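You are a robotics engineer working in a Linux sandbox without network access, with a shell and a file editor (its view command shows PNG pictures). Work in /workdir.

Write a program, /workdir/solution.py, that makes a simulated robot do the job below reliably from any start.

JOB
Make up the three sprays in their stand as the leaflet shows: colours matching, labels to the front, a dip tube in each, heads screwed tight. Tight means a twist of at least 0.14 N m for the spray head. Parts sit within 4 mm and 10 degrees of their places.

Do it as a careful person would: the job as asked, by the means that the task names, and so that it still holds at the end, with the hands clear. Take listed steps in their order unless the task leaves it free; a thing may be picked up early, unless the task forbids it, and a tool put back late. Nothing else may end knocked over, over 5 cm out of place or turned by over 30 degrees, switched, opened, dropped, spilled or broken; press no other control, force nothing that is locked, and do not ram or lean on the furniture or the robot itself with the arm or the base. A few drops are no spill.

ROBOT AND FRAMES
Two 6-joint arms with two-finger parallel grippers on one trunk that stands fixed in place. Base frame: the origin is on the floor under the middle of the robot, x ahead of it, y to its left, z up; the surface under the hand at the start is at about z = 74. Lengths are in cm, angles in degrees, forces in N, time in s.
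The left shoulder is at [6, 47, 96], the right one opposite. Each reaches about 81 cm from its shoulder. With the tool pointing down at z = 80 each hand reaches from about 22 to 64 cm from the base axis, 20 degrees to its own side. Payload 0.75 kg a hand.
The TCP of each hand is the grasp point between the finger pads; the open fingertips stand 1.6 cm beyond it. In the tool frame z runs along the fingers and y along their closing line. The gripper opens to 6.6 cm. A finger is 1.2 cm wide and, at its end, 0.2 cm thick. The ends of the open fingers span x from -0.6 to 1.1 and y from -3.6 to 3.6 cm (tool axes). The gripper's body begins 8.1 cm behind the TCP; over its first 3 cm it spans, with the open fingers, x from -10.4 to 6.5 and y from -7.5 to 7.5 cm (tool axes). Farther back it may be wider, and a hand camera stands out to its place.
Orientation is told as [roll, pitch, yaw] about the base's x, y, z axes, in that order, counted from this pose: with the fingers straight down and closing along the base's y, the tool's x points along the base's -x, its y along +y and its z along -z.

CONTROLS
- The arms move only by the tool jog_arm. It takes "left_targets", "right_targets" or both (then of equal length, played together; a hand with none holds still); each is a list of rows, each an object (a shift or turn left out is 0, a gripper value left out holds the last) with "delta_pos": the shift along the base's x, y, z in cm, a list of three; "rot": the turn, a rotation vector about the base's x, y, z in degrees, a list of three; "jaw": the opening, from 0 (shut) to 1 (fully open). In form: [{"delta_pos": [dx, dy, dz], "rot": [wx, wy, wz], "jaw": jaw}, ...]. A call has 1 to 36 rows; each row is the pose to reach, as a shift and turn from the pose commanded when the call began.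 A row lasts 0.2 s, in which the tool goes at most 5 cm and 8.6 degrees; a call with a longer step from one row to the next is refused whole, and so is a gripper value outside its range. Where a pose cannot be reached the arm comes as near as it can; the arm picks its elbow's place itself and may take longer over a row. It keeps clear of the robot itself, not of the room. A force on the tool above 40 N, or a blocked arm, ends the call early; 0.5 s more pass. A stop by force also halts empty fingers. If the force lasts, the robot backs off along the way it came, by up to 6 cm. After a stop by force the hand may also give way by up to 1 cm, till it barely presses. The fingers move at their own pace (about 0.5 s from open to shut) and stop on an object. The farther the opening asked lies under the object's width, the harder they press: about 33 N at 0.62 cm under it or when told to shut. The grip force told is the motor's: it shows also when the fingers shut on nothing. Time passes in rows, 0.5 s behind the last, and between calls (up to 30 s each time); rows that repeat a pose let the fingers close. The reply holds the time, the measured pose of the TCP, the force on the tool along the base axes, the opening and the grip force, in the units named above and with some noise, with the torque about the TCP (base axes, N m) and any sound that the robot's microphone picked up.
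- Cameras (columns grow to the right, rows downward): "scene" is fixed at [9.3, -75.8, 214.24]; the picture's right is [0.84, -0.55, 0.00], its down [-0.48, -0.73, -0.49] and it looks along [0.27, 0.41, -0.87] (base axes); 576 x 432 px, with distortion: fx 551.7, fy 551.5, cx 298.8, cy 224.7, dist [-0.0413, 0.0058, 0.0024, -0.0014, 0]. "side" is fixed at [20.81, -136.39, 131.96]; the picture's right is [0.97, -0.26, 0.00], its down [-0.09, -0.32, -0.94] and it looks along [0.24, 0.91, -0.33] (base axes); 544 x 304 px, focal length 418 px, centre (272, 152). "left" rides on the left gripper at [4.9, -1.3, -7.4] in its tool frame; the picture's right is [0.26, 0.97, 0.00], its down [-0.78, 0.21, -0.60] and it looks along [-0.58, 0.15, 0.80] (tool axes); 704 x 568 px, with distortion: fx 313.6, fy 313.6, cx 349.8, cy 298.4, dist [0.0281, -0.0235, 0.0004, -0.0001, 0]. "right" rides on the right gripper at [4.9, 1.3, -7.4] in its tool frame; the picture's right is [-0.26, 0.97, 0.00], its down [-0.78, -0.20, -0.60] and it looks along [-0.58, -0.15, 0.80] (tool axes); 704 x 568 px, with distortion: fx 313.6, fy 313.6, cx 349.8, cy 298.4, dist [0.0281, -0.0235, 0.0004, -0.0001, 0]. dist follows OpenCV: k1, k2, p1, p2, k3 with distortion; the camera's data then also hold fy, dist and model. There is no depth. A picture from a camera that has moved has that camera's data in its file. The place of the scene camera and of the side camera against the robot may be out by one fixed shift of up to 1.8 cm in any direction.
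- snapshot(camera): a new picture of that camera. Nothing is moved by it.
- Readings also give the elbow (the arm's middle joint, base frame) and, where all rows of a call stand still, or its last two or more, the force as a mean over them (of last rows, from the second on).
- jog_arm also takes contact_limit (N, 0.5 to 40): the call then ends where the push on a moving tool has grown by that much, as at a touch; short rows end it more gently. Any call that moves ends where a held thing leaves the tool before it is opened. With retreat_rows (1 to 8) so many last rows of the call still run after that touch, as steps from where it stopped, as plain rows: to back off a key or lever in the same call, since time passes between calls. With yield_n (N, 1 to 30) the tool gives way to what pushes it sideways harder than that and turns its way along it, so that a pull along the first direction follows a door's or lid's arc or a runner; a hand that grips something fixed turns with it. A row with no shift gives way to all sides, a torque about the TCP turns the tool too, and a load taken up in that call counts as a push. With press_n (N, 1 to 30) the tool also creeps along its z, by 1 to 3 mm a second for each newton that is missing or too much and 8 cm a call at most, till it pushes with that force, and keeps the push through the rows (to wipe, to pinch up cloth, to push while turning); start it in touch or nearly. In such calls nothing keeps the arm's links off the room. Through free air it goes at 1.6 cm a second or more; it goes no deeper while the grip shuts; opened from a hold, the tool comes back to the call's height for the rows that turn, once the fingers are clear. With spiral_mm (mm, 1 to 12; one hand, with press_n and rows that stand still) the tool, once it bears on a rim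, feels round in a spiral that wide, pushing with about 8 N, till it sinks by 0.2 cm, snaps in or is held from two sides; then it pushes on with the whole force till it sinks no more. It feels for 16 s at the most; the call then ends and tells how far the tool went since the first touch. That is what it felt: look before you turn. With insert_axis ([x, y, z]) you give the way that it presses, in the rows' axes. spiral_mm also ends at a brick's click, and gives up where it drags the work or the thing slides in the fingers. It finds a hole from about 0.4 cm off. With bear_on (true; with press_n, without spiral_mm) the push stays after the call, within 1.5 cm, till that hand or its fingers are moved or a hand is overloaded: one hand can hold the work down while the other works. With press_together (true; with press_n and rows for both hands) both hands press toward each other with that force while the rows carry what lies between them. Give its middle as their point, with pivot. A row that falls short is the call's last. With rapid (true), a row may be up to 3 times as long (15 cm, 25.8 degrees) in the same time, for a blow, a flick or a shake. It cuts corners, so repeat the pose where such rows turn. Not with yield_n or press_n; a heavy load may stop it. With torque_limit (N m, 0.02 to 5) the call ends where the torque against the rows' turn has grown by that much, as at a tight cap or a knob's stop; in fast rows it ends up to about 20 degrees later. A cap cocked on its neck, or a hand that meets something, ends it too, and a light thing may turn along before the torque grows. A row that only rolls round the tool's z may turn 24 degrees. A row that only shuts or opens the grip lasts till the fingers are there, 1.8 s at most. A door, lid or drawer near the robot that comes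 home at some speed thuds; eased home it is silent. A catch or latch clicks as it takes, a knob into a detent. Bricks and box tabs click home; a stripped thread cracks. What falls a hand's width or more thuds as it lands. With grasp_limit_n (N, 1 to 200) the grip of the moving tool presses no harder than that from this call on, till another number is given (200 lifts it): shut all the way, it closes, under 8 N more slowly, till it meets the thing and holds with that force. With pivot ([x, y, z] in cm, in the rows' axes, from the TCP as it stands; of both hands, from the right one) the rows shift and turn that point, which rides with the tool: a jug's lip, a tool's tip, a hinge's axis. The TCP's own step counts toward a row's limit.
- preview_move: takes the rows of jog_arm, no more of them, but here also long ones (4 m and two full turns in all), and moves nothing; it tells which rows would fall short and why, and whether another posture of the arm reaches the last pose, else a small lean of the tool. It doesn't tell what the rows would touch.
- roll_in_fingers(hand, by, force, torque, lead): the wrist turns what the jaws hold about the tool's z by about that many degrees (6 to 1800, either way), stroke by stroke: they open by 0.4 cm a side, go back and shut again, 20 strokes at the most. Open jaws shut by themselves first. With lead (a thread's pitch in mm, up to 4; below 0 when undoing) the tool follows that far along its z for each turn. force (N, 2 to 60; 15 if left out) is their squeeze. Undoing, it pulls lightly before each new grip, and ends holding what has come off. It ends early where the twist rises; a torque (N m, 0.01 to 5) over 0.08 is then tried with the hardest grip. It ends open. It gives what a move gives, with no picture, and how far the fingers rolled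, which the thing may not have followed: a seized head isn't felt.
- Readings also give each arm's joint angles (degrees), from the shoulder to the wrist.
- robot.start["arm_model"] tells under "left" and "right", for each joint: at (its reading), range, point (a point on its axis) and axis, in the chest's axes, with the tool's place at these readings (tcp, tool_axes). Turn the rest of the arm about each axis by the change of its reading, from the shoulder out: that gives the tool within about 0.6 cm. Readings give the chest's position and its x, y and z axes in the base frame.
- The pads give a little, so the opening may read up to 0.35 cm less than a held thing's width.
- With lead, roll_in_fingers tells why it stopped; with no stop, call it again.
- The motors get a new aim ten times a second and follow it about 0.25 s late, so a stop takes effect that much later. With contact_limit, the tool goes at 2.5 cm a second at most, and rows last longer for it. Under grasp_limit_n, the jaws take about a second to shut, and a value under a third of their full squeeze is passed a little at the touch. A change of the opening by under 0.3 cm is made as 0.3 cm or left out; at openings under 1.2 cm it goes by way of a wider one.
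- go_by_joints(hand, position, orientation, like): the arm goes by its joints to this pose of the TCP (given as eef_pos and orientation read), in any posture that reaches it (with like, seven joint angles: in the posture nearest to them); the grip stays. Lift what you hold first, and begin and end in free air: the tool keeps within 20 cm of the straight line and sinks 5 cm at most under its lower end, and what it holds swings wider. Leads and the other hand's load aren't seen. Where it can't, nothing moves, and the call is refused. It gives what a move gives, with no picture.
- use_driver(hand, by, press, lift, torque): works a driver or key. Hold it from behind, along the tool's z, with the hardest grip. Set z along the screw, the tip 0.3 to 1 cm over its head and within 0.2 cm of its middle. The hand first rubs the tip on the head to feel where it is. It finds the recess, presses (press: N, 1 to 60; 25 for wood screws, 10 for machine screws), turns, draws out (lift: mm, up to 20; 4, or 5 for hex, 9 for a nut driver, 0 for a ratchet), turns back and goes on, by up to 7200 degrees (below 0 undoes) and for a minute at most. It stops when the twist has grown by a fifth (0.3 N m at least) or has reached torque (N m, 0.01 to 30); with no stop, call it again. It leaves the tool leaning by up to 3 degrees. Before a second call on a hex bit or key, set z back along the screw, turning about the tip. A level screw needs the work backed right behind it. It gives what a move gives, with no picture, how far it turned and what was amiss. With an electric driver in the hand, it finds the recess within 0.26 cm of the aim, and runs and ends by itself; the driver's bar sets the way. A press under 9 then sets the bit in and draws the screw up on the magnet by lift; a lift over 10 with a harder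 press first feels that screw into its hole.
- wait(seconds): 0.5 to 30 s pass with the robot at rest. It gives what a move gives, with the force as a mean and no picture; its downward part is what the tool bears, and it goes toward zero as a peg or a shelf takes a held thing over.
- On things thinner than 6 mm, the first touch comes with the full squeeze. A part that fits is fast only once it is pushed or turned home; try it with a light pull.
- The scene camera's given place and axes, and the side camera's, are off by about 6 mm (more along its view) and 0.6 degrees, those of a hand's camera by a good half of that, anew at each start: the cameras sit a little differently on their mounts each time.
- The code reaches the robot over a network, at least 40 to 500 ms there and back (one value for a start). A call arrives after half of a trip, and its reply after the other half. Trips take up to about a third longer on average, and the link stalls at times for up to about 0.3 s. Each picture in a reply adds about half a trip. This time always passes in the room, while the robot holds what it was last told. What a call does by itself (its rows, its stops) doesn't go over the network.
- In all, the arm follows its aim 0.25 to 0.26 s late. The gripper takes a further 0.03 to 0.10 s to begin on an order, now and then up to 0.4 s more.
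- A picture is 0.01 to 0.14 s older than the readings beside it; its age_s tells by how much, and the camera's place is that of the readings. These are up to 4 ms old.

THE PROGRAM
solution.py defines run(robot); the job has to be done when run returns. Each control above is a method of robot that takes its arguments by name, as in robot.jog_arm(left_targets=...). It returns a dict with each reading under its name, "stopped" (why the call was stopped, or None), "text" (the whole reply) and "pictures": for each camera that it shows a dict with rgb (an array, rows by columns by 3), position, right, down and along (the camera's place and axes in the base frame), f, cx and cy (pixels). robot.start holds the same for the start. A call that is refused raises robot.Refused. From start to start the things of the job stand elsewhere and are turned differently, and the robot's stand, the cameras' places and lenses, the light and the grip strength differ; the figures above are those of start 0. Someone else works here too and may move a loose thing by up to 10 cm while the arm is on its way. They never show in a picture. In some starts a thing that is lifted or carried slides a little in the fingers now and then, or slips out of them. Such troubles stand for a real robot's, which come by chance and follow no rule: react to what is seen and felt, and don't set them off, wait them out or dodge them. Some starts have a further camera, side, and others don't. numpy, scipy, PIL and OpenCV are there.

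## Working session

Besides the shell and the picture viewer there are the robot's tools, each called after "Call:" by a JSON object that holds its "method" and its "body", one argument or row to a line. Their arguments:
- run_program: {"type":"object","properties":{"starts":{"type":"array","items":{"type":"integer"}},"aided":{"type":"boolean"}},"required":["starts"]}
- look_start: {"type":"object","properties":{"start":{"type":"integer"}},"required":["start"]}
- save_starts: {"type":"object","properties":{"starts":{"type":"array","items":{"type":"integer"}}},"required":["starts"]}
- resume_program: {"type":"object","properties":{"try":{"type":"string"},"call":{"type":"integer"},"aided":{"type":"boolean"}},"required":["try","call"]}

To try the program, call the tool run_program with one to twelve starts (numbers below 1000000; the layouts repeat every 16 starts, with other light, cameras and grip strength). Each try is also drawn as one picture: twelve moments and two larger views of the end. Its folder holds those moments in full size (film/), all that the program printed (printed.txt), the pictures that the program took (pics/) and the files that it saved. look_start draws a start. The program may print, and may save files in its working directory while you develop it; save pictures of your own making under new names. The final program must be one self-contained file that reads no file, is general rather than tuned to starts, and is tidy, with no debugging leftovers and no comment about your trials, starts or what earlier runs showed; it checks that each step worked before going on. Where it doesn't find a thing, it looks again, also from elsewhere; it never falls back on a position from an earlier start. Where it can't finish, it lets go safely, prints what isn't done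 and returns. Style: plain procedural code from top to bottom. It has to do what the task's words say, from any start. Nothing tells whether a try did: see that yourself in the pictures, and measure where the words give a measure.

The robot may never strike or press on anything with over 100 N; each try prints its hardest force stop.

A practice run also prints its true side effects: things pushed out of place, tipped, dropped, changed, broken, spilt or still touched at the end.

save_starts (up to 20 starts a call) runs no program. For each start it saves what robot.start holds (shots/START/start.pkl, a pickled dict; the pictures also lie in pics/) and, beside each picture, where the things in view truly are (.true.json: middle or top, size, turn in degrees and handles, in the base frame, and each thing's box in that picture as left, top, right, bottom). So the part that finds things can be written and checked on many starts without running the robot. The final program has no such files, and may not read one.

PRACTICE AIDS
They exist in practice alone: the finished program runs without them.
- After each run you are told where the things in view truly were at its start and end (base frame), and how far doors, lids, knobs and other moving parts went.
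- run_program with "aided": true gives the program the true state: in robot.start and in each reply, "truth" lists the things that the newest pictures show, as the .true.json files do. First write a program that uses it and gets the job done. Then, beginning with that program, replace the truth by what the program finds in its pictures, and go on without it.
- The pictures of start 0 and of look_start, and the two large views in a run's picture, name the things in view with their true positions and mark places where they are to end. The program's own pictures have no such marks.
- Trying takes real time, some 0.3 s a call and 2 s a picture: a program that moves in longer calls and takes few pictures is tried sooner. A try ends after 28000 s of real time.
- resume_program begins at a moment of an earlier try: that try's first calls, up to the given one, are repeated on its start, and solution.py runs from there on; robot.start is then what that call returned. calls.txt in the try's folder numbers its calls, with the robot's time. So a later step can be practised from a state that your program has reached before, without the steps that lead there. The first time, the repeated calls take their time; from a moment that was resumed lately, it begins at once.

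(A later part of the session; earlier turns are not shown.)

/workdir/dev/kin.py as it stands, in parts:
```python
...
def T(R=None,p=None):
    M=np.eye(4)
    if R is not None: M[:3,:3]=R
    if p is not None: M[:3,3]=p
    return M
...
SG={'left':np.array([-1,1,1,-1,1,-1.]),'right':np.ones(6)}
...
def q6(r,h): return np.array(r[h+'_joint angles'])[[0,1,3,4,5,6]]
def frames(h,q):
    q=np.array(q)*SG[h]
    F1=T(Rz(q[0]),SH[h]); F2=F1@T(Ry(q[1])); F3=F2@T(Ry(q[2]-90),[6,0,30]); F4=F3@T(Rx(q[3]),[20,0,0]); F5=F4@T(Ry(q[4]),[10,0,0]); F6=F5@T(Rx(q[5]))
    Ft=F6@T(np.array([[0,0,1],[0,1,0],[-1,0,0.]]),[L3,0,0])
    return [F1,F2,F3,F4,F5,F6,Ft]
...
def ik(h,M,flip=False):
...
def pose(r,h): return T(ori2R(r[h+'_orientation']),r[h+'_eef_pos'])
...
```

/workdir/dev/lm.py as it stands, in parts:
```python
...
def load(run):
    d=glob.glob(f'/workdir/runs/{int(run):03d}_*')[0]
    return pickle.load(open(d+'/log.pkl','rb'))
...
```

View /workdir/m.png

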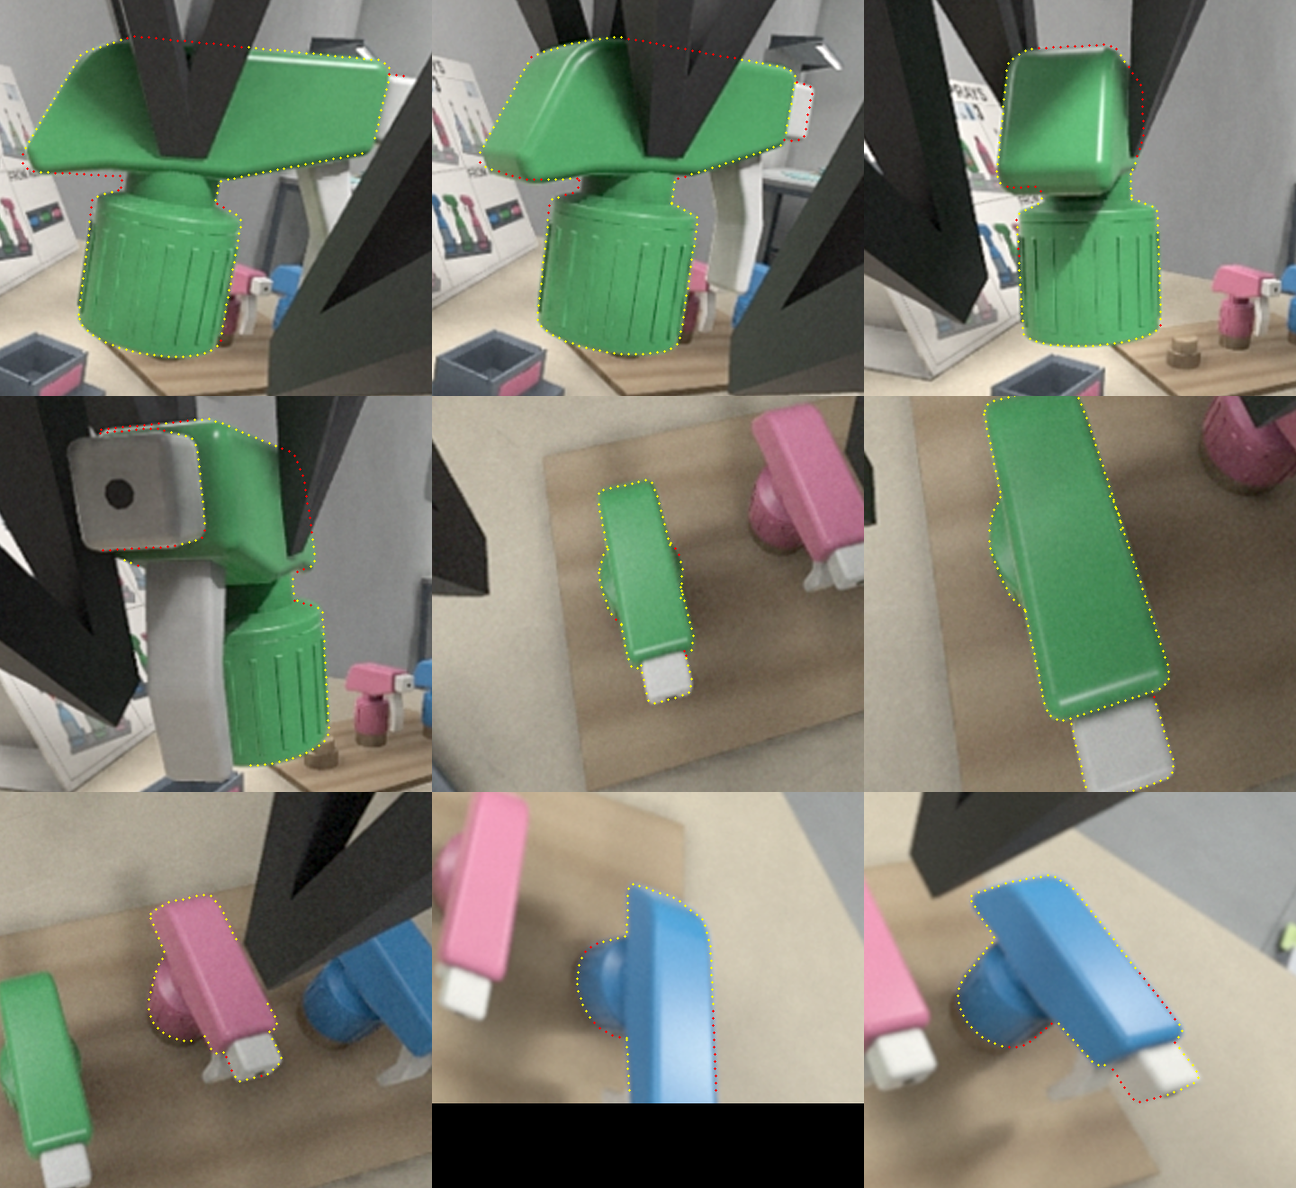

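```bash
cd /workdir; cat >> dev/kin.py <<'EOF'
def jacobian(h,q):
    """columns: (rotation axis, cm per radian) of the TCP in the base frame"""
    F=frames(h,q); ax=np.array([F[i][:3,k] for i,k in enumerate((2,1,1,0,1,0))])*SG[h][:,None]
    return np.vstack([ax.T,np.cross(ax,F[6][:3,3]-np.array([f[:3,3] for f in F[:6]])).T])
def torques(r,h):
    return jacobian(h,q6(r,h)).T@np.r_[r[h+'_wrist_torque'],np.array(r[h+'_ft_force'])/100]
EOF
python3 - <<'EOF'
import sys,pickle; sys.path.insert(0,'dev')
from kin import *
from lm import *
np.set_printoptions(precision=2,suppress=True,linewidth=200)
L=load(5)
for e in L[:25]:
    h=e['cam'] if e['tag']!='bottle' else 'left'
    r=e['read']; q=q6(r,h); qc=ik(h,e['cmd'][h]); qm=ik(h,pose(r,h))
    if qc is not None: print(h[0],'lag',qm-qc,'tau',torques(r,h),'q',q)
EOF
grep -n -i "short\|reach" runs/006_start0/printed.txt | head
```

```text
r lag [ 0.01 -0.9   0.96 -0.19  0.59  0.04] tau [ 0.02  1.51  4.53  0.05  3.03 -0.03] q [46.7 21.7 76.9 -0.1 82.1 46.7]
r lag [ 0.28 -1.31  1.26 -0.29 -0.52  0.28] tau [-0.23 -1.72 -1.03 -0.15  0.17 -0.01] q [43.6 31.5 77.9 -0.2 70.1 43.5]
r lag [ 0.28 -1.31  1.26 -0.29 -0.52  0.28] tau [-0.23 -1.72 -1.03 -0.15  0.17 -0.01] q [43.6 31.5 77.9 -0.2 70.1 43.5]
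r lag [ 0.15 -1.12  2.17  0.29 -1.16  0.29] tau [0.31 2.17 5.19 0.21 3.21 0.03] q [39.2 35.4 67.4 -0.6 76.1 39.5]
r lag [ 0.07 -1.08  1.17  0.28 -0.55  0.16] tau [ 0.31 -2.2  -1.97  0.16 -0.48  0.06] q [38.2 42.9 68.4 -0.6 67.2 38.5]
r lag [-0.17  1.23  0.5  -0.33 -0.15  0.67] tau [ 1.58  0.99 -3.31 -0.37 -1.96  0.05] q [ 51.1  30.4 103.8 -53.4  35.1  93.2]
r lag [-0.25 -0.87  0.44 -0.21 -0.53  0.36] tau [ 0.06 -2.15 -2.25 -0.56 -0.12  0.06] q [ 55.3  32.8 109.6 -87.8  39.6 129.5]
r lag [-0.1   0.64  1.52  2.82 -0.48 -3.45] tau [ 0.51  2.76  3.2  -0.15  1.13 -0.08] q [ 37.6  27.2 107.   15.5  16.9 -21.8]
r lag [-0.34 -0.25  0.35  0.45  1.43  0.22] tau [ 1.14  0.24  3.47 -0.45  1.97  0.05] q [ 17.8  27.3 100.2  40.7  51.1 -97.6]
r lag [-0.84 -0.48  0.49  1.98  0.99 -1.73] tau [0.33 1.67 4.62 0.07 2.52 0.03] q [ 30.8  34.   85.6   3.2  60.8 -60.8]
r lag [ 0.05  1.1   0.75  0.29 -0.51 -0.59] tau [-0.21 -0.35 -4.41  0.   -2.85  0.04] q [27.6 34.1 88.6 -0.5 57.5 27.2]
r lag [ 0.14  0.93  0.36 -0.85 -0.15  0.56] tau [ 0.65  0.19 -3.33 -0.27 -2.52  0.02] q [ 38.8  28.8  99.4 -27.4  53.6 100.2]
r lag [-0.44  0.29  1.    1.47 -0.05 -1.45] tau [ 0.58  2.21  3.6  -0.22  1.43 -0.03] q [ 33.1  17.1  99.   14.3  46.6 -35.2]
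l lag [ 0.18 -0.76 -0.58 -0.62  0.98  0.51] tau [-0.07 -1.25 -1.73 -0.05  0.   -0.03] q [ 14.2 -12.7 114.1  -0.6  78.3  14.6]
l lag [ 0.45 -0.73  0.46 -0.82  1.15  0.79] tau [-0.41  0.97  3.54 -0.15  2.18  0.03] q [ 28.1   4.7 103.1  -0.8  73.1  28.4]
l lag [ 0.47 -0.12 -0.38 -0.88  1.11  0.55] tau [-0.26 -0.47 -0.14 -0.07  0.01 -0.  ] q [ 27.5   7.5 106.3   0.   66.4  43.3]
l lag [ 0.42 -0.72 -0.57 -0.94  1.61  0.65] tau [-0.03 -2.02 -2.21  0.04 -0.31  0.  ] q [ 27.5  11.1 110.2   0.   58.6  43.3]
l lag [ 0.46 -0.66 -0.17 -0.94  1.    0.98] tau [ 0.46 -1.44 -1.26  0.16  0.05 -0.02] q [ 27.5  11.2 110.5   0.   58.1  43.5]
l lag [ 0.46  1.52  0.47 -0.98  0.3   0.45] tau [ 0.04  1.89  1.49  0.06 -0.25 -0.04] q [27.5  4.  87.5 -0.1 90.4 43.5]
l lag [ 0.11  0.72 -1.14 -0.68  1.06  0.15] tau [ 0.1   2.96  4.75  0.1   4.03 -0.05] q [ 59.   36.6  31.1  -0.7 113.   18.9]
l lag [ 0.16  1.45 -2.53 -0.65  1.81  0.  ] tau [ 0.27  2.8   4.74  0.19  4.19 -0.05] q [ 59.   37.3  29.9  -0.7 113.6  18.8]
l lag [ 0.24  1.28 -1.64 -0.69  1.02  0.27] tau [-0.61 -2.06 -2.56 -0.22 -1.77  0.03] q [ 59.   37.3  30.4  -0.7 113.1  -3.4]
l lag [ 0.21  1.43 -0.2  -0.56  0.08  0.3 ] tau [-0.07  0.87 -0.11  0.01 -0.8  -0.01] q [ 59.1  37.3  32.1  -0.6 111.9 -25.8]
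l lag [ 0.2   1.55 -0.57  0.07  0.3   0.44] tau [-0.26  3.27  3.7  -0.06  2.33  0.01] q [ 59.   37.3  31.9   0.1 112.  -48.3]
l lag [ 0.14  1.48 -0.76  0.36  0.54  0.58] tau [0.21 0.89 0.59 0.05 0.13 0.06] q [ 59.   37.3  31.6   0.3 112.4 -70.6]
102:right hand out of reach, approached as far as the arm can: row 14 (row 14: joint 2, 5 at its end (1 is at the shoulder); short by 1.2 cm and 4.0 degrees)
```

```bash
cd /workdir; ls -la . dev runs; cat dev/kin.py; cat dev/base1.py
```

```text
.:
total 11180
drwxr-xr-x  7 agent agent    4096 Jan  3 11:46 .
drwxr-xr-x 22 root  root     4096 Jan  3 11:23 ..
drwxr-xr-x  2 agent agent    4096 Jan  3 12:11 dev
-rw-r--r--  1 agent agent 1668825 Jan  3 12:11 m.png
-rw-r--r--  1 agent agent 1858072 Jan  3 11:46 m2.png
-rw-r--r--  1 agent agent 1973768 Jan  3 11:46 m3.png
-rw-r--r--  1 agent agent 3125838 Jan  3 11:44 m_scene0.png
-rw-r--r--  1 agent agent 2774134 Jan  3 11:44 m_scene1.png
drwxr-xr-x  2 agent agent    4096 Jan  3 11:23 pics
drwxr-xr-x  6 agent agent    4096 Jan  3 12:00 runs
drwxr-xr-x 34 agent agent    4096 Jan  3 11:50 shots
-rw-r--r--  1 agent agent    7357 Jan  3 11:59 solution.py
drwxr-xr-x  3 agent agent    4096 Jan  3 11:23 start0

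dev:
total 60
drwxr-xr-x 2 agent agent 4096 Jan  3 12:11 .
drwxr-xr-x 7 agent agent 4096 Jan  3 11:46 ..
-rw-r--r-- 1 agent agent 1441 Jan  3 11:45 base0.py
-rw-r--r-- 1 agent agent 2653 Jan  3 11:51 base1.py
-rw-r--r-- 1 agent agent 2204 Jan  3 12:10 calbottle.py
-rw-r--r-- 1 agent agent 1056 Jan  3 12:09 calfinger.py
-rw-r--r-- 1 agent agent 1802 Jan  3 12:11 calhead.py
-rw-r--r-- 1 agent agent 1103 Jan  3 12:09 calstand.py
-rw-r--r-- 1 agent agent 2224 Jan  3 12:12 kin.py
-rw-r--r-- 1 agent agent 1934 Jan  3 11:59 lm.py
-rw-r--r-- 1 agent agent 3597 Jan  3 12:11 models0.py
-rw-r--r-- 1 agent agent  658 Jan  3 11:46 mont.py
-rw-r--r-- 1 agent agent 8540 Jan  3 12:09 vis0.py

runs:
total 24
drwxr-xr-x 6 agent agent 4096 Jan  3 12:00 .
drwxr-xr-x 7 agent agent 4096 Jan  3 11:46 ..
drwxr-xr-x 3 agent agent 4096 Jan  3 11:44 002_start9
drwxr-xr-x 4 agent agent 4096 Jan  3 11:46 003_start2
drwxr-xr-x 4 agent agent 4096 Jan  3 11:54 005_start0
drwxr-xr-x 4 agent agent 4096 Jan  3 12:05 006_start0
import numpy as np
from scipy.spatial.transform import Rotation as Rot
R0=np.diag([-1.,1.,-1.])
def ori2R(o): return Rot.from_euler('xyz',o,degrees=True).as_matrix()@R0
def R2ori(R): return Rot.from_matrix(R@R0).as_euler('xyz',degrees=True)
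def rv(v): return Rot.from_rotvec(v,degrees=True).as_matrix()
def T(R=None,p=None):
    M=np.eye(4)
    if R is not None: M[:3,:3]=R
    if p is not None: M[:3,3]=p
    return M
def Rz(a): return rv([0,0,a])
def Ry(a): return rv([0,a,0])
def Rx(a): return rv([a,0,0])
SH={'left':np.array([6,47,96.]),'right':np.array([6,-47,96.])}
SG={'left':np.array([-1,1,1,-1,1,-1.]),'right':np.ones(6)}
L1=np.hypot(30,6); A1=np.degrees(np.arctan2(6,30)); L2=30.; L3=20.0
def q6(r,h): return np.array(r[h+'_joint angles'])[[0,1,3,4,5,6]]
def frames(h,q):
    q=np.array(q)*SG[h]
    F1=T(Rz(q[0]),SH[h]); F2=F1@T(Ry(q[1])); F3=F2@T(Ry(q[2]-90),[6,0,30]); F4=F3@T(Rx(q[3]),[20,0,0]); F5=F4@T(Ry(q[4]),[10,0,0]); F6=F5@T(Rx(q[5]))
    Ft=F6@T(np.array([[0,0,1],[0,1,0],[-1,0,0.]]),[L3,0,0])
    return [F1,F2,F3,F4,F5,F6,Ft]
def fk(h,q): return frames(h,q)[-1]
def ik(h,M,flip=False):
    w=M[:3,3]-L3*M[:3,2]-SH[h]
    q1=np.degrees(np.arctan2(w[1],w[0])); r=np.hypot(w[0],w[1]); d=np.linalg.norm(w)
    if d>L1+L2-1e-6 or d<5: return None
    a=np.degrees(np.arctan2(r,w[2])); b=np.degrees(np.arccos((L1**2+d*d-L2**2)/(2*L1*d))); g=np.degrees(np.arccos((d*d-L1**2-L2**2)/(2*L1*L2)))
    q2=a-b-A1; q3=g+A1
    R=(Rz(q1)@Ry(q2+q3-90)).T@M[:3,:3]@np.array([[0,0,1],[0,1,0],[-1,0,0.]]).T
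    e=Rot.from_matrix(R).as_euler('XYX',degrees=True)
    if flip: e=np.array([e[0]+180,-e[1],e[2]+180]); e=(e+180)%360-180
    return np.array([q1,q2,q3,*e])*SG[h]
def pose(r,h): return T(ori2R(r[h+'_orientation']),r[h+'_eef_pos'])
def campose(p): return T(np.array([p['right'],p['down'],p['along']]).T,p['position'])
def jacobian(h,q):
    """columns: (rotation axis, cm per radian) of the TCP in the base frame"""
    F=frames(h,q); ax=np.array([F[i][:3,k] for i,k in enumerate((2,1,1,0,1,0))])*SG[h][:,None]
    return np.vstack([ax.T,np.cross(ax,F[6][:3,3]-np.array([f[:3,3] for f in F[:6]])).T])
def torques(r,h):
    return jacobian(h,q6(r,h)).T@np.r_[r[h+'_wrist_torque'],np.array(r[h+'_ft_force'])/100]
import cv2, time, pickle
np.set_printoptions(precision=2,suppress=True,linewidth=200)
class S: pass
st=S()
def init(robot):
    st.robot=robot; st.last=robot.start
    st.cmd={h:pose(robot.start,h) for h in('left','right')}
    st.log=[]; st.truth=robot.start.get('truth')
    st.cam={h:np.linalg.inv(pose(robot.start,h))@campose(robot.start['pictures'][h]) for h in('left','right')}
def show(r,h,tag=''):
    M=pose(r,h); C=st.cmd[h]; q=ik(h,C,flip=q6(r,h)[4]<0)
    print(tag,h[0],'t',r['time_s'],'p',M[:3,3],'o',np.array(r[h+'_orientation']),'lag',M[:3,3]-C[:3,3],'dq',None if q is None else (q6(r,h)-q).round(1),'F',r[h+'_ft_force'],'T',r[h+'_wrist_torque'],'gap',r[h+'_finger_gap'],r[h+'_finger_force'],'stop',r['stopped'])
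def move(h,M,jaw=None,step=4.0,astep=7.5,hold=0,tag='move',**kw):
    A=st.cmd[h]
    w=Rot.from_matrix(M[:3,:3]@A[:3,:3].T).as_rotvec(degrees=True); d=M[:3,3]-A[:3,3]
    n=int(max(1,np.ceil(np.linalg.norm(d)/step),np.ceil(np.linalg.norm(w)/astep)))
    rows=[{'delta_pos':list(d*min(1,k/n)),'rot':list(w*min(1,k/n))} for k in range(1,n+1+hold)]
    if jaw is not None:
        for r in rows: r['jaw']=jaw
    r=st.robot.jog_arm(**{h+'_targets':rows},**kw)
    st.cmd[h]=M.copy(); st.last=r
    show(r,h,tag)
    if r['stopped']: print(r['text'])
    return r
def goto(h,M,n=2,gain=1.0,**kw):
    r=move(h,M@np.eye(4),**kw)
    for i in range(n):
        P=pose(r,h); C=st.cmd[h]
        e=M[:3,3]-P[:3,3]; w=Rot.from_matrix(M[:3,:3]@P[:3,:3].T).as_rotvec(degrees=True)
        r=move(h,T(rv(w*gain)@C[:3,:3],C[:3,3]+gain*e),tag='  corr e=%s w=%s'%(e,w))
    return r
def rel(h,d=(0,0,0),w=(0,0,0),**kw):
    C=st.cmd[h]
    return move(h,T(rv(w)@C[:3,:3],C[:3,3]+d),**kw)
def grip(h,jaw,**kw): return move(h,st.cmd[h],jaw=jaw,tag='grip',**kw)
def P(p,o): return T(ori2R(o),p)
def snap(c,tag=''):
    r=st.robot.snapshot(camera=c)
    st.truth=r.get('truth')
    st.log.append(dict(tag=tag,cam=c,pic=r['pictures'][c],read={k:v for k,v in st.last.items() if k not in('pictures','arm_model')},truth=r.get('truth'),cmd={k:v.copy() for k,v in st.cmd.items()}))
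    return r
def save():
    pickle.dump(st.log,open('log.pkl','wb'))
def thing(name,near):
    c=[t for t in st.truth if t['name']==name]
    return min(c,key=lambda t:np.linalg.norm(np.array(t['centre'])[:2]-near[:2]))
def lookpose(h,target,dist,az,el,up=28,roll=0):
    """camera looks at target from dist, heading az, el below level; target appears 'up' degrees off the optical axis toward the top of the picture"""
    d=Rz(az)@Ry(el)@[1,0,0]
    Rt=Rz(az)@Ry(el-90-(up-36.7))@R0
    Rt=rv(d*roll)@Rt
    return T(Rt,np.array(target)-dist*d-Rt@st.cam[h][:3,3])
```

```bash
cd /workdir; cat dev/vis0.py; cat dev/models0.py; cat dev/lm.py
```

```text
import numpy as np, cv2
from scipy.spatial import ConvexHull
from scipy.ndimage import map_coordinates
from kin import *
def ring(rx,ry,z,power=2.,n=32):
    a=np.arange(n)*2*np.pi/n; c,s=np.cos(a),np.sin(a)
    return np.c_[rx*np.sign(c)*abs(c)**(2/power),ry*np.sign(s)*abs(s)**(2/power),np.full(n,z)]
def box(xs,ys,zs): return np.array([[x,y,z] for x in xs for y in ys for z in zs],float)
def part(V,kind): return dict(V=np.asarray(V,float),kind=kind)
def planes(p):
    if 'H' not in p: p['H']=np.unique(ConvexHull(p['V']).equations.round(5),axis=0)
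    return p['H']
def smooth(x,a,b): return np.clip((x-a)/(b-a),0,1)
def mkview(p):
    K=np.array([[p['f'],0,p['cx']],[0,p.get('fy',p['f']),p['cy']],[0,0,1]])
    rgb=p['rgb']
    if 'dist' in p:
        mx,my=cv2.initUndistortRectifyMap(K,np.array(p['dist']),None,K,rgb.shape[1::-1],cv2.CV_32FC1)
        rgb=cv2.remap(rgb,mx,my,cv2.INTER_CUBIC,borderMode=cv2.BORDER_REPLICATE)
    return dict(K=K,rgb=rgb,img=cv2.GaussianBlur(rgb.astype(np.float32),(0,0),0.7),C=campose(p))
def colour(kind,c):
    r,g,b=c[...,0],c[...,1],c[...,2]; top=c.max(-1)+12
    if kind=='green': lin=g-(r+b)/2; return smooth((g-np.maximum(r,b*1.03))/top,.06,.2),lin
    if kind=='blue': lin=b-r; return smooth(lin/top,.33,.5)*smooth((b-g)/top,.03,.12),lin
    if kind=='pink': lin=(r+b)/2-g; return smooth((r-g)/top,.12,.25)*smooth((b-g)/top,-.02,.05),lin
    if kind=='grey': return smooth((b-r)/top,-.02,.05)*smooth(r,165,135),-r
    if kind=='white': return smooth(abs(b-r)/top,.12,.07)*smooth(abs(g-r)/top,.12,.07)*smooth(g,70,110),b-.7*r
    if kind=='black': return smooth(top,115,85)*smooth(np.ptp(c,axis=-1),30,15),-g
def proj(v,X):
    return X[:,:2]/X[:,2:]*v['K'][[0,1],[0,1]]+v['K'][:2,2]
def hull(v,p,M):
    X=p['V']@M[:3,:3].T+M[:3,3]; keep=np.flatnonzero(X[:,2]>.8)
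    if len(keep)<3: return None
    uv=proj(v,X[keep]); i=cv2.convexHull(uv.astype(np.float32),returnPoints=False,clockwise=False)[:,0]
    return (keep[i],uv[i]) if len(i)>2 else None
def depth_in(poly,uv):
    e=np.roll(poly,-1,0)-poly; n=np.c_[e[:,1],-e[:,0]]/(np.linalg.norm(e,axis=1)[:,None]+1e-9)
    return -(uv@n.T-(n*poly).sum(1)).max(1)
def entry(p,M,D):
    H=planes(p); n=H[:,:3]@M[:3,:3].T; d=H[:,3]-n@M[:3,3]
    s=D@n.T
    with np.errstate(divide='ignore',invalid='ignore'): t=-d/s
    return np.where(s<-1e-9,t,-np.inf).max(1)
def outline(v,parts,M,others=(),gap=4.,margin=3.):
    """samples of the visible outline: part index, vertex pair, share, uv, normal"""
    H,W=v['rgb'].shape[:2]
    hs=[hull(v,p,M) for p in parts]; rows=[]
    for k,h in enumerate(hs):
        if h is None or parts[k]['kind'] is None: continue
        i,uv=h; e=np.roll(uv,-1,0)-uv; l=np.linalg.norm(e,axis=1)+1e-9; c=np.r_[0,np.cumsum(l)]
        s=np.arange(gap/2,c[-1],gap); j=np.searchsorted(c,s)-1; t=(s-c[j])/l[j]
        a,b=i[j],np.roll(i,-1)[j]; z=parts[k]['V']@M[2,:3]+M[2,3]
        p=uv[j]+t[:,None]*e[j]; t=t*z[a]/(t*z[a]+(1-t)*z[b])
        rows.append(np.c_[np.full(len(s),k),a,b,t,p,e[j,1]/l[j],-e[j,0]/l[j],parts[k]['V'][a]*(1-t[:,None])+parts[k]['V'][b]*t[:,None]])
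    if not rows: return np.zeros((0,11))
    S=np.vstack(rows); S=S[(S[:,4]>5)&(S[:,4]<W-6)&(S[:,5]>5)&(S[:,5]<H-6)]
    X=S[:,8:]@M[:3,:3].T+M[:3,3]; D=X/X[:,2:]; ok=np.ones(len(S),bool); kinds=np.array([parts[int(k)]['kind'] for k in S[:,0]])
    for k,(p,N,h) in enumerate([(p,M,h) for p,h in zip(parts,hs)]+[(p,N,hull(v,p,N)) for ps,N in others for p in ps]):
        if h is None: continue
        own=k<len(parts)
        near=(depth_in(h[1],S[:,4:6]+(1.5*S[:,6:8] if own else 0))>(0 if own else -margin))&(S[:,0]!=k)&ok
        if near.any():
            ok[near]=(entry(p,N,D[near])>X[near,2]-(.05 if own else -.3))&(kinds[near]!=p['kind'])
    return S[ok]
def edges(v,parts,S,reach):
    ks=np.arange(-reach-4,reach+5.); uv=S[:,None,4:6]+ks[None,:,None]*S[:,None,6:8]
    off=np.zeros(len(S)); wt=np.zeros(len(S))
    if not len(S): return off,wt
    c=cv2.remap(v['img'],uv[...,0].astype(np.float32),uv[...,1].astype(np.float32),cv2.INTER_LINEAR,borderMode=cv2.BORDER_REPLICATE)
    kinds=np.array([parts[int(k)]['kind'] for k in S[:,0]])
    for kind in set(kinds):
        m=kinds==kind; p,lin=colour(kind,c[m]); n=len(ks); i=np.arange(4,n-4)
        step=(p[:,i-2]+p[:,i-3]+p[:,i-4]-p[:,i+2]-p[:,i+3]-p[:,i+4])/3
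        g=lin[:,:-2]-lin[:,2:]; g=np.pad(g,((0,0),(1,1)))
        peak=(g[:,i]>=g[:,i-1])&(g[:,i]>=g[:,i+1])
        score=smooth(step,.2,.6)*smooth(g[:,i],3,25)*peak*(1-.4*(ks[i]/reach)**2)*(1+.002*g[:,i])
        b=i[score.argmax(1)]; r=np.arange(len(b)); g0,g1,g2=g[r,b-1],g[r,b],g[r,b+1]
        off[m]=ks[b]+.5*(g2-g0)/np.maximum(2*g1-g0-g2,1e-6)*(score.max(1)>0); wt[m]=np.minimum(score.max(1),1)
    return off,wt
def jac(v,S,M):
    """pixels along the normal per (degrees about, cm along) the model's own axes"""
    X=S[:,8:]@M[:3,:3].T+M[:3,3]; f=v['K'][0,0]/X[:,2:]
    g=np.c_[S[:,6:8],-(S[:,6:8]*X[:,:2]).sum(1)/X[:,2]]*f@M[:3,:3]
    return np.c_[np.cross(S[:,8:],g)*np.pi/180,g]
def nudge(d): return T(rv(d[:3]),d[3:])
def diff(A,B):
    D=np.linalg.inv(A)@B; return np.r_[Rot.from_matrix(D[:3,:3]).as_rotvec(degrees=True),D[:3,3]]
def fit(v,parts,M0,sig,others=(),reaches=(24,16,12,8,6,4,3,3),M=None,gap=4.):
    M=M0.copy() if M is None else M; P=np.diag(1/np.array(sig,float)**2)
    for reach in reaches:
        S=outline(v,parts,M,others,gap,margin=3+reach/3); off,wt=edges(v,parts,S,reach); J=jac(v,S,M)
        d=np.zeros(6); e=diff(M0,M); sc=max(.8,reach/3)
        for it in range(5):
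            w=wt/(1+((off-J@d)/(sc*(2 if it==0 else 1)))**2)**(1 if it<2 else 2)/sc**2*.25
            A=J.T@(J*w[:,None])+P; d=np.linalg.solve(A,J.T@(w*off)-P@e)
        M=M@nudge(d)
    res=off-J@d; good=(wt>.2)&(abs(res)<1.5)
    return dict(M=M,n=len(S),good=good.sum(),share=good.sum()/max(len(S),1),rms=np.sqrt((res[good]**2).mean()) if good.any() else 9,info=A,S=S,off=off,wt=wt,res=res)
def draw(v,fs,sc=1,gain=1.0):
    im=cv2.resize((255*(v['rgb']/255.)**(1/gain)).astype(np.uint8),None,fx=sc,fy=sc,interpolation=cv2.INTER_CUBIC)
    for f in fs:
        for s,r,w,o in zip(f['S'],f['res'],f['wt'],f['off']):
            p=(s[4:6]+s[6:8]*(o-r)+.5)*sc-.5
            cv2.circle(im,(int(round(p[0])),int(round(p[1]))),1 if sc>1 else 0,(255,255,0) if w>.2 and abs(r)<1.5 else (255,0,0),-1)
    return im
def calib(model,x0,obs,sigx,iters=8,reach=4,verbose=True):
    """joint fit of shape x and one pose per view. obs: dicts v,M,others,(sig),(args)"""
    x=np.array(x0,float); n=len(x)
    for it in range(iters):
        A=np.diag(1/np.array(sigx,float)**2); b=A@(np.array(x0)-x); back=[]; tot=[]
        for o in obs:
            ps=model(x,*o.get('args',())); M=o['M']; v=o['v']
            f=fit(v,ps,o.get('M0',M),o.get('sig',[30,30,30,10,10,10]),o.get('others',()),(max(3,reach-it),)*2,M=M); o['M']=M=f['M']; o['fit']=f
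            S=outline(v,ps,M,o.get('others',())); off,wt=edges(v,ps,S,max(3,reach-it)); J=jac(v,S,M)
            sc=max(1,(reach-it)/3); w=wt/(1+(off/sc)**2)**2*.25
            K=np.zeros((len(S),n)); k=S[:,0].astype(int); a=S[:,1].astype(int); c=S[:,2].astype(int); t=S[:,3:4]
            base=np.cumsum([0]+[len(p['V']) for p in ps])[k]; V0=np.vstack([p['V'] for p in ps])
            for j in range(n):
                y=x.copy(); y[j]+=1e-3; dV=(np.vstack([p['V'] for p in model(y,*o.get('args',()))])-V0)/1e-3
                K[:,j]=((dV[base+a]*(1-t)+dV[base+c]*t)*J[:,3:]).sum(1)
            P=np.diag(1/np.array(o.get('sig',[30,30,30,10,10,10]),float)**2); e=diff(o.get('M0',M),M)
            U=np.linalg.inv(J.T@(J*w[:,None])+P); Wm=J.T@(K*w[:,None]); g=J.T@(w*off)-P@e
            A=A+K.T@(K*w[:,None])-Wm.T@U@Wm; b=b+K.T@(w*off)-Wm.T@U@g; back.append((U,Wm,g)); tot.append((f['n'],f['good'],f['rms']))
        dx=np.linalg.solve(A,b); x+=dx
        for o,(U,Wm,g) in zip(obs,back): o['M']=o['M']@nudge(U@(g-Wm@dx))
        tot=np.array(tot)
        if verbose and it in(0,iters//2,iters-1): print(it,'share %.3f rms %.3f'%(tot[:,1].sum()/tot[:,0].sum(),tot[:,2].mean()),x.round(3).tolist())
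    print('sd',np.sqrt(np.diag(np.linalg.inv(A))).round(3).tolist())
    return x
CAM={'left':np.array([[0.256, -0.7757, -0.5768, 4.838], [0.9667, 0.2054, 0.1529, -1.3034], [-0.0001, -0.5968, 0.8024, -7.3955], [0.0, 0.0, 0.0, 1.0]]),
 'right':np.array([[-0.256, -0.7756, -0.577, 4.9057], [0.9667, -0.2055, -0.1526, 1.2479], [-0.0002, -0.5968, 0.8024, -7.408], [0.0, 0.0, 0.0, 1.0]])}
for c in CAM.values(): c[:3,:3]=Rot.from_matrix(c[:3,:3]).as_matrix()
inv=np.linalg.inv
from vis0 import *
XF=[0.834, -0.164, 1.496, -0.0, 0.156, -2.022, 0.486, 1.801, 1.912]
def fingers(x,gap):
    xa,xb,zt,y0,t,cx,cy,dx,dy=x
    ps=[]
    for s in(-1,1):
        V=np.array([[xa,y0,zt],[xb,y0,zt],[xa,y0+t,zt],[xb,y0+t,zt],[cx,cy,-4],[dx,dy,-3.],[cx,cy+1.5,-4],[dx,cy,-3.]])
        V[:,1]=s*(V[:,1]+gap/2); ps.append(part(V,'black'))
        V=np.array([[1.6,1.8,-2.5],[1.6,.3,-2.5],[-1.7,.3,-3],[-1.7,1.8,-3],[-3.2,.5,-7.],[-3.2,4,-7],[3.7,.6,-5.3],[3.7,4,-5.3],[3.7,.6,-7],[3.7,4,-7]])
        V[:,1]=s*(V[:,1]+gap/2); ps.append(part(V,None))
    return ps
def fingermodel(gap): return fingers(XF,gap)
def mount(v,h,gap=6.6):
    return fit(v,fingermodel(gap),inv(CAM[h]),[.3,.3,.3,.3,.3,.3],reaches=(30,24,16,12,8,4,3))
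XS=[15.8,4,1.2,11.4,3.56,2.48,4.2,2.63,1.87,3.48,.05,0]
def stand(x):
    L,W,t,p,a,b,H,la,z0,z1,pt,z00=x
    ps=[part(box(np.linspace(-L,L,17),[-W,W],[z00,t]),'grey')]
    for k,c in zip((-1,0,1),('blue','green','pink')):
        ps.append(part(box([k*p-a,k*p+a],[-b,b],[t,H]),'grey'))
        ps.append(part(box([k*p-la,k*p+la],[-b-pt,-b+.01],[z0,z1]),c))
    return ps
XB=[2.95,1.85,3.,.25,.25,8.8,2.75,1.82,10.,2.1,1.6,11.3,1.4,1.3,12.2,1.3,14.2,2.6,2.2]
def bottle(x,c):
    a,b,pw,cr,cz,z1,a2,b2,z2,a3,b3,z3,a4,b4,z4,rn,H,pw2,pw3=x
    body=np.vstack([ring(a-cr,b-cr,0,pw),ring(a,b,cz,pw),ring(a,b,z1,pw),ring(a2,b2,z2,pw2),ring(a3,b3,z3,pw3),ring(a4,b4,z4,2)])
    return [part(body,c),part(np.vstack([ring(rn,rn,z4-.1),ring(rn,rn,H)]),c)]
def truthpose(t):
    return T(Rz(t['yaw']),[t['centre'][0],t['centre'][1],t['foot_top_z'][0]])
XS=[15.8,4,1.15,11.27,3.54,2.5,4.2,2.6,1.93,3.48,.076,0]
XB=[2.923, 1.824, 3.071, 0.255, 0.227, 8.436, 2.483, 1.846, 9.768, 1.969, 1.751, 11.211, 1.351, 1.317, 12.24, 1.266, 14.2, 2.714, 2.282]
def slab(profile,w,r):
    P=np.array(profile,float); e=np.roll(P,-1,0)-P; n=np.c_[e[:,1],-e[:,0]]/np.linalg.norm(e,axis=1)[:,None]
    m=n+np.roll(n,1,0); m/=(m*n).sum(1)[:,None]; core=P-r*m
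    d=np.array([[x,y,z] for x in(-1,0,1) for y in(-1,0,1) for z in(-1,0,1) if x or y or z],float); d*=r/np.linalg.norm(d,axis=1)[:,None]
    return np.array([[x,y,z]+k for x,z in core for y in(-w+r,w-r) for k in d])
XH=[1.66,3.1,3.4,1.1,1.2,.25, 3.1,4.15,1.9,6.55,1.2,7.0,-4.4,6.9,-4.4,4.8,-.9,4.1, -5.7,5.0,6.7,.85]
def head(x,c):
    rc,z1,z2,rs,w,r=x[:6]; pr=np.reshape(x[6:18],(6,2)); nx,nz0,nz1,nw=x[18:22]
    return [part(np.vstack([ring(rc,rc,0),ring(rc,rc,z1),ring(rs+.1,rs+.1,z2)]),c),part(np.vstack([ring(rs,rs,z2-.1,n=24),ring(rs,rs,4.4,n=24)]),c),
            part(slab(pr,w,r),c),part(slab([(-4.2,nz0),(-4.2,nz1),(nx,nz1),(nx,nz0)],nw,.2),'white'),
            part(box([-3.9,-2.4],[-.65,.65],[.5,4.8]),None)]
XT=[1.2,13.3,13.45,.55,14.4,.25,.6,12.5]
def tube(x):
    rf,z0,z1,rk,H,rt,rc,zc=x
    return [part(np.vstack([ring(rf,rf,z0),ring(rf,rf,z1)]),'white'),part(np.vstack([ring(rk,rk,z1,n=20),ring(rk,rk,H,n=20)]),'white'),
            part(np.vstack([ring(rt,rt,0,n=12),ring(rt,rt,zc,n=12)]),'white'),part(np.vstack([ring(rt,rt,zc,n=20),ring(rc,rc,z0,n=20)]),'white')]
def tryfit(v,ps,M0,oth,sig=[8,8,15,2,2,2],reaches=(40,30,24,16,12,8,6,4)):
    best=None
    for d in [(0,0,0),(1,0,0),(-1,0,0),(0,1,0),(0,-1,0),(0,0,1),(0,0,-1)]:
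        f=fit(v,ps,M0@T(None,d),sig,oth,reaches=reaches)
        if best is None or f['good']>best['good']: best=f
    return best
def cr(o,sc=2,w=400,h=400):
    S=o['fit']['S']; c=((S[:,4:6].max(0)+S[:,4:6].min(0))/2).astype(int); im=np.pad(draw(o['v'],[o['fit']],sc,1.3),((h,h),(w,w),(0,0)))
    return im[sc*c[1]+h//2:sc*c[1]+h*3//2,sc*c[0]+w//2:sc*c[0]+w*3//2][::-1,::-1]
import sys,pickle,glob
from PIL import Image, ImageDraw
import numpy as np
def load(run):
    d=glob.glob(f'/workdir/runs/{int(run):03d}_*')[0]
    return pickle.load(open(d+'/log.pkl','rb'))
def mont(ims,cols,sc=1.0,out='/workdir/m.png',labels=None):
    ims=[Image.fromarray(np.ascontiguousarray(i)) if isinstance(i,np.ndarray) else i for i in ims]
    ims=[im.resize((int(im.width*sc),int(im.height*sc)),Image.LANCZOS) for im in ims]
    w=max(i.width for i in ims); h=max(i.height for i in ims)
    W=Image.new('RGB',(w*cols,h*((len(ims)+cols-1)//cols)))
    for i,im in enumerate(ims):
        if labels: ImageDraw.Draw(im).text((3,3),str(labels[i]),fill=(255,255,0))
        W.paste(im,((i%cols)*w,(i//cols)*h))
    W.save(out)
if __name__=='__main__':
    L=load(sys.argv[1]); cols=int(sys.argv[2]); sc=float(sys.argv[3])
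    idx=[]
    for a in sys.argv[4:]:
        if '-' in a[1:]: lo,hi=a.split('-'); idx+=list(range(int(lo),min(len(L)-1,int(hi))+1))
        else: idx.append(int(a))
    mont([L[i]['pic']['rgb'][::-1,::-1] if L[i]['cam'] in('left','right') else L[i]['pic']['rgb'] for i in idx],cols,sc,labels=[f"{i} {L[i]['cam']} {L[i]['tag']}" for i in idx])
def crop(rgb,x0,y0,x1,y1,sc=3,gain=1.0,grid=20):
    import cv2
    a=np.clip(255*(rgb[y0:y1,x0:x1]/255.)**(1/gain),0,255).astype(np.uint8)
    a=cv2.resize(a,None,fx=sc,fy=sc,interpolation=cv2.INTER_CUBIC)
    im=Image.fromarray(a); d=ImageDraw.Draw(im)
    if grid:
        for x in range(-(-x0//grid)*grid,x1,grid):
            d.line([((x-x0+.5)*sc,0),((x-x0+.5)*sc,8)],fill=(255,0,0)); d.text(((x-x0)*sc+3,8),str(x),fill=(255,0,0))
        for y in range(-(-y0//grid)*grid,y1,grid):
            d.line([(0,(y-y0+.5)*sc),(8,(y-y0+.5)*sc)],fill=(255,0,0)); d.text((9,(y-y0)*sc),str(y),fill=(255,0,0))
            for x in range(-(-x0//grid)*grid,x1,grid): d.ellipse([(x-x0+.5)*sc-1,(y-y0+.5)*sc-1,(x-x0+.5)*sc+1,(y-y0+.5)*sc+1],fill=(255,0,0))
    return im
```

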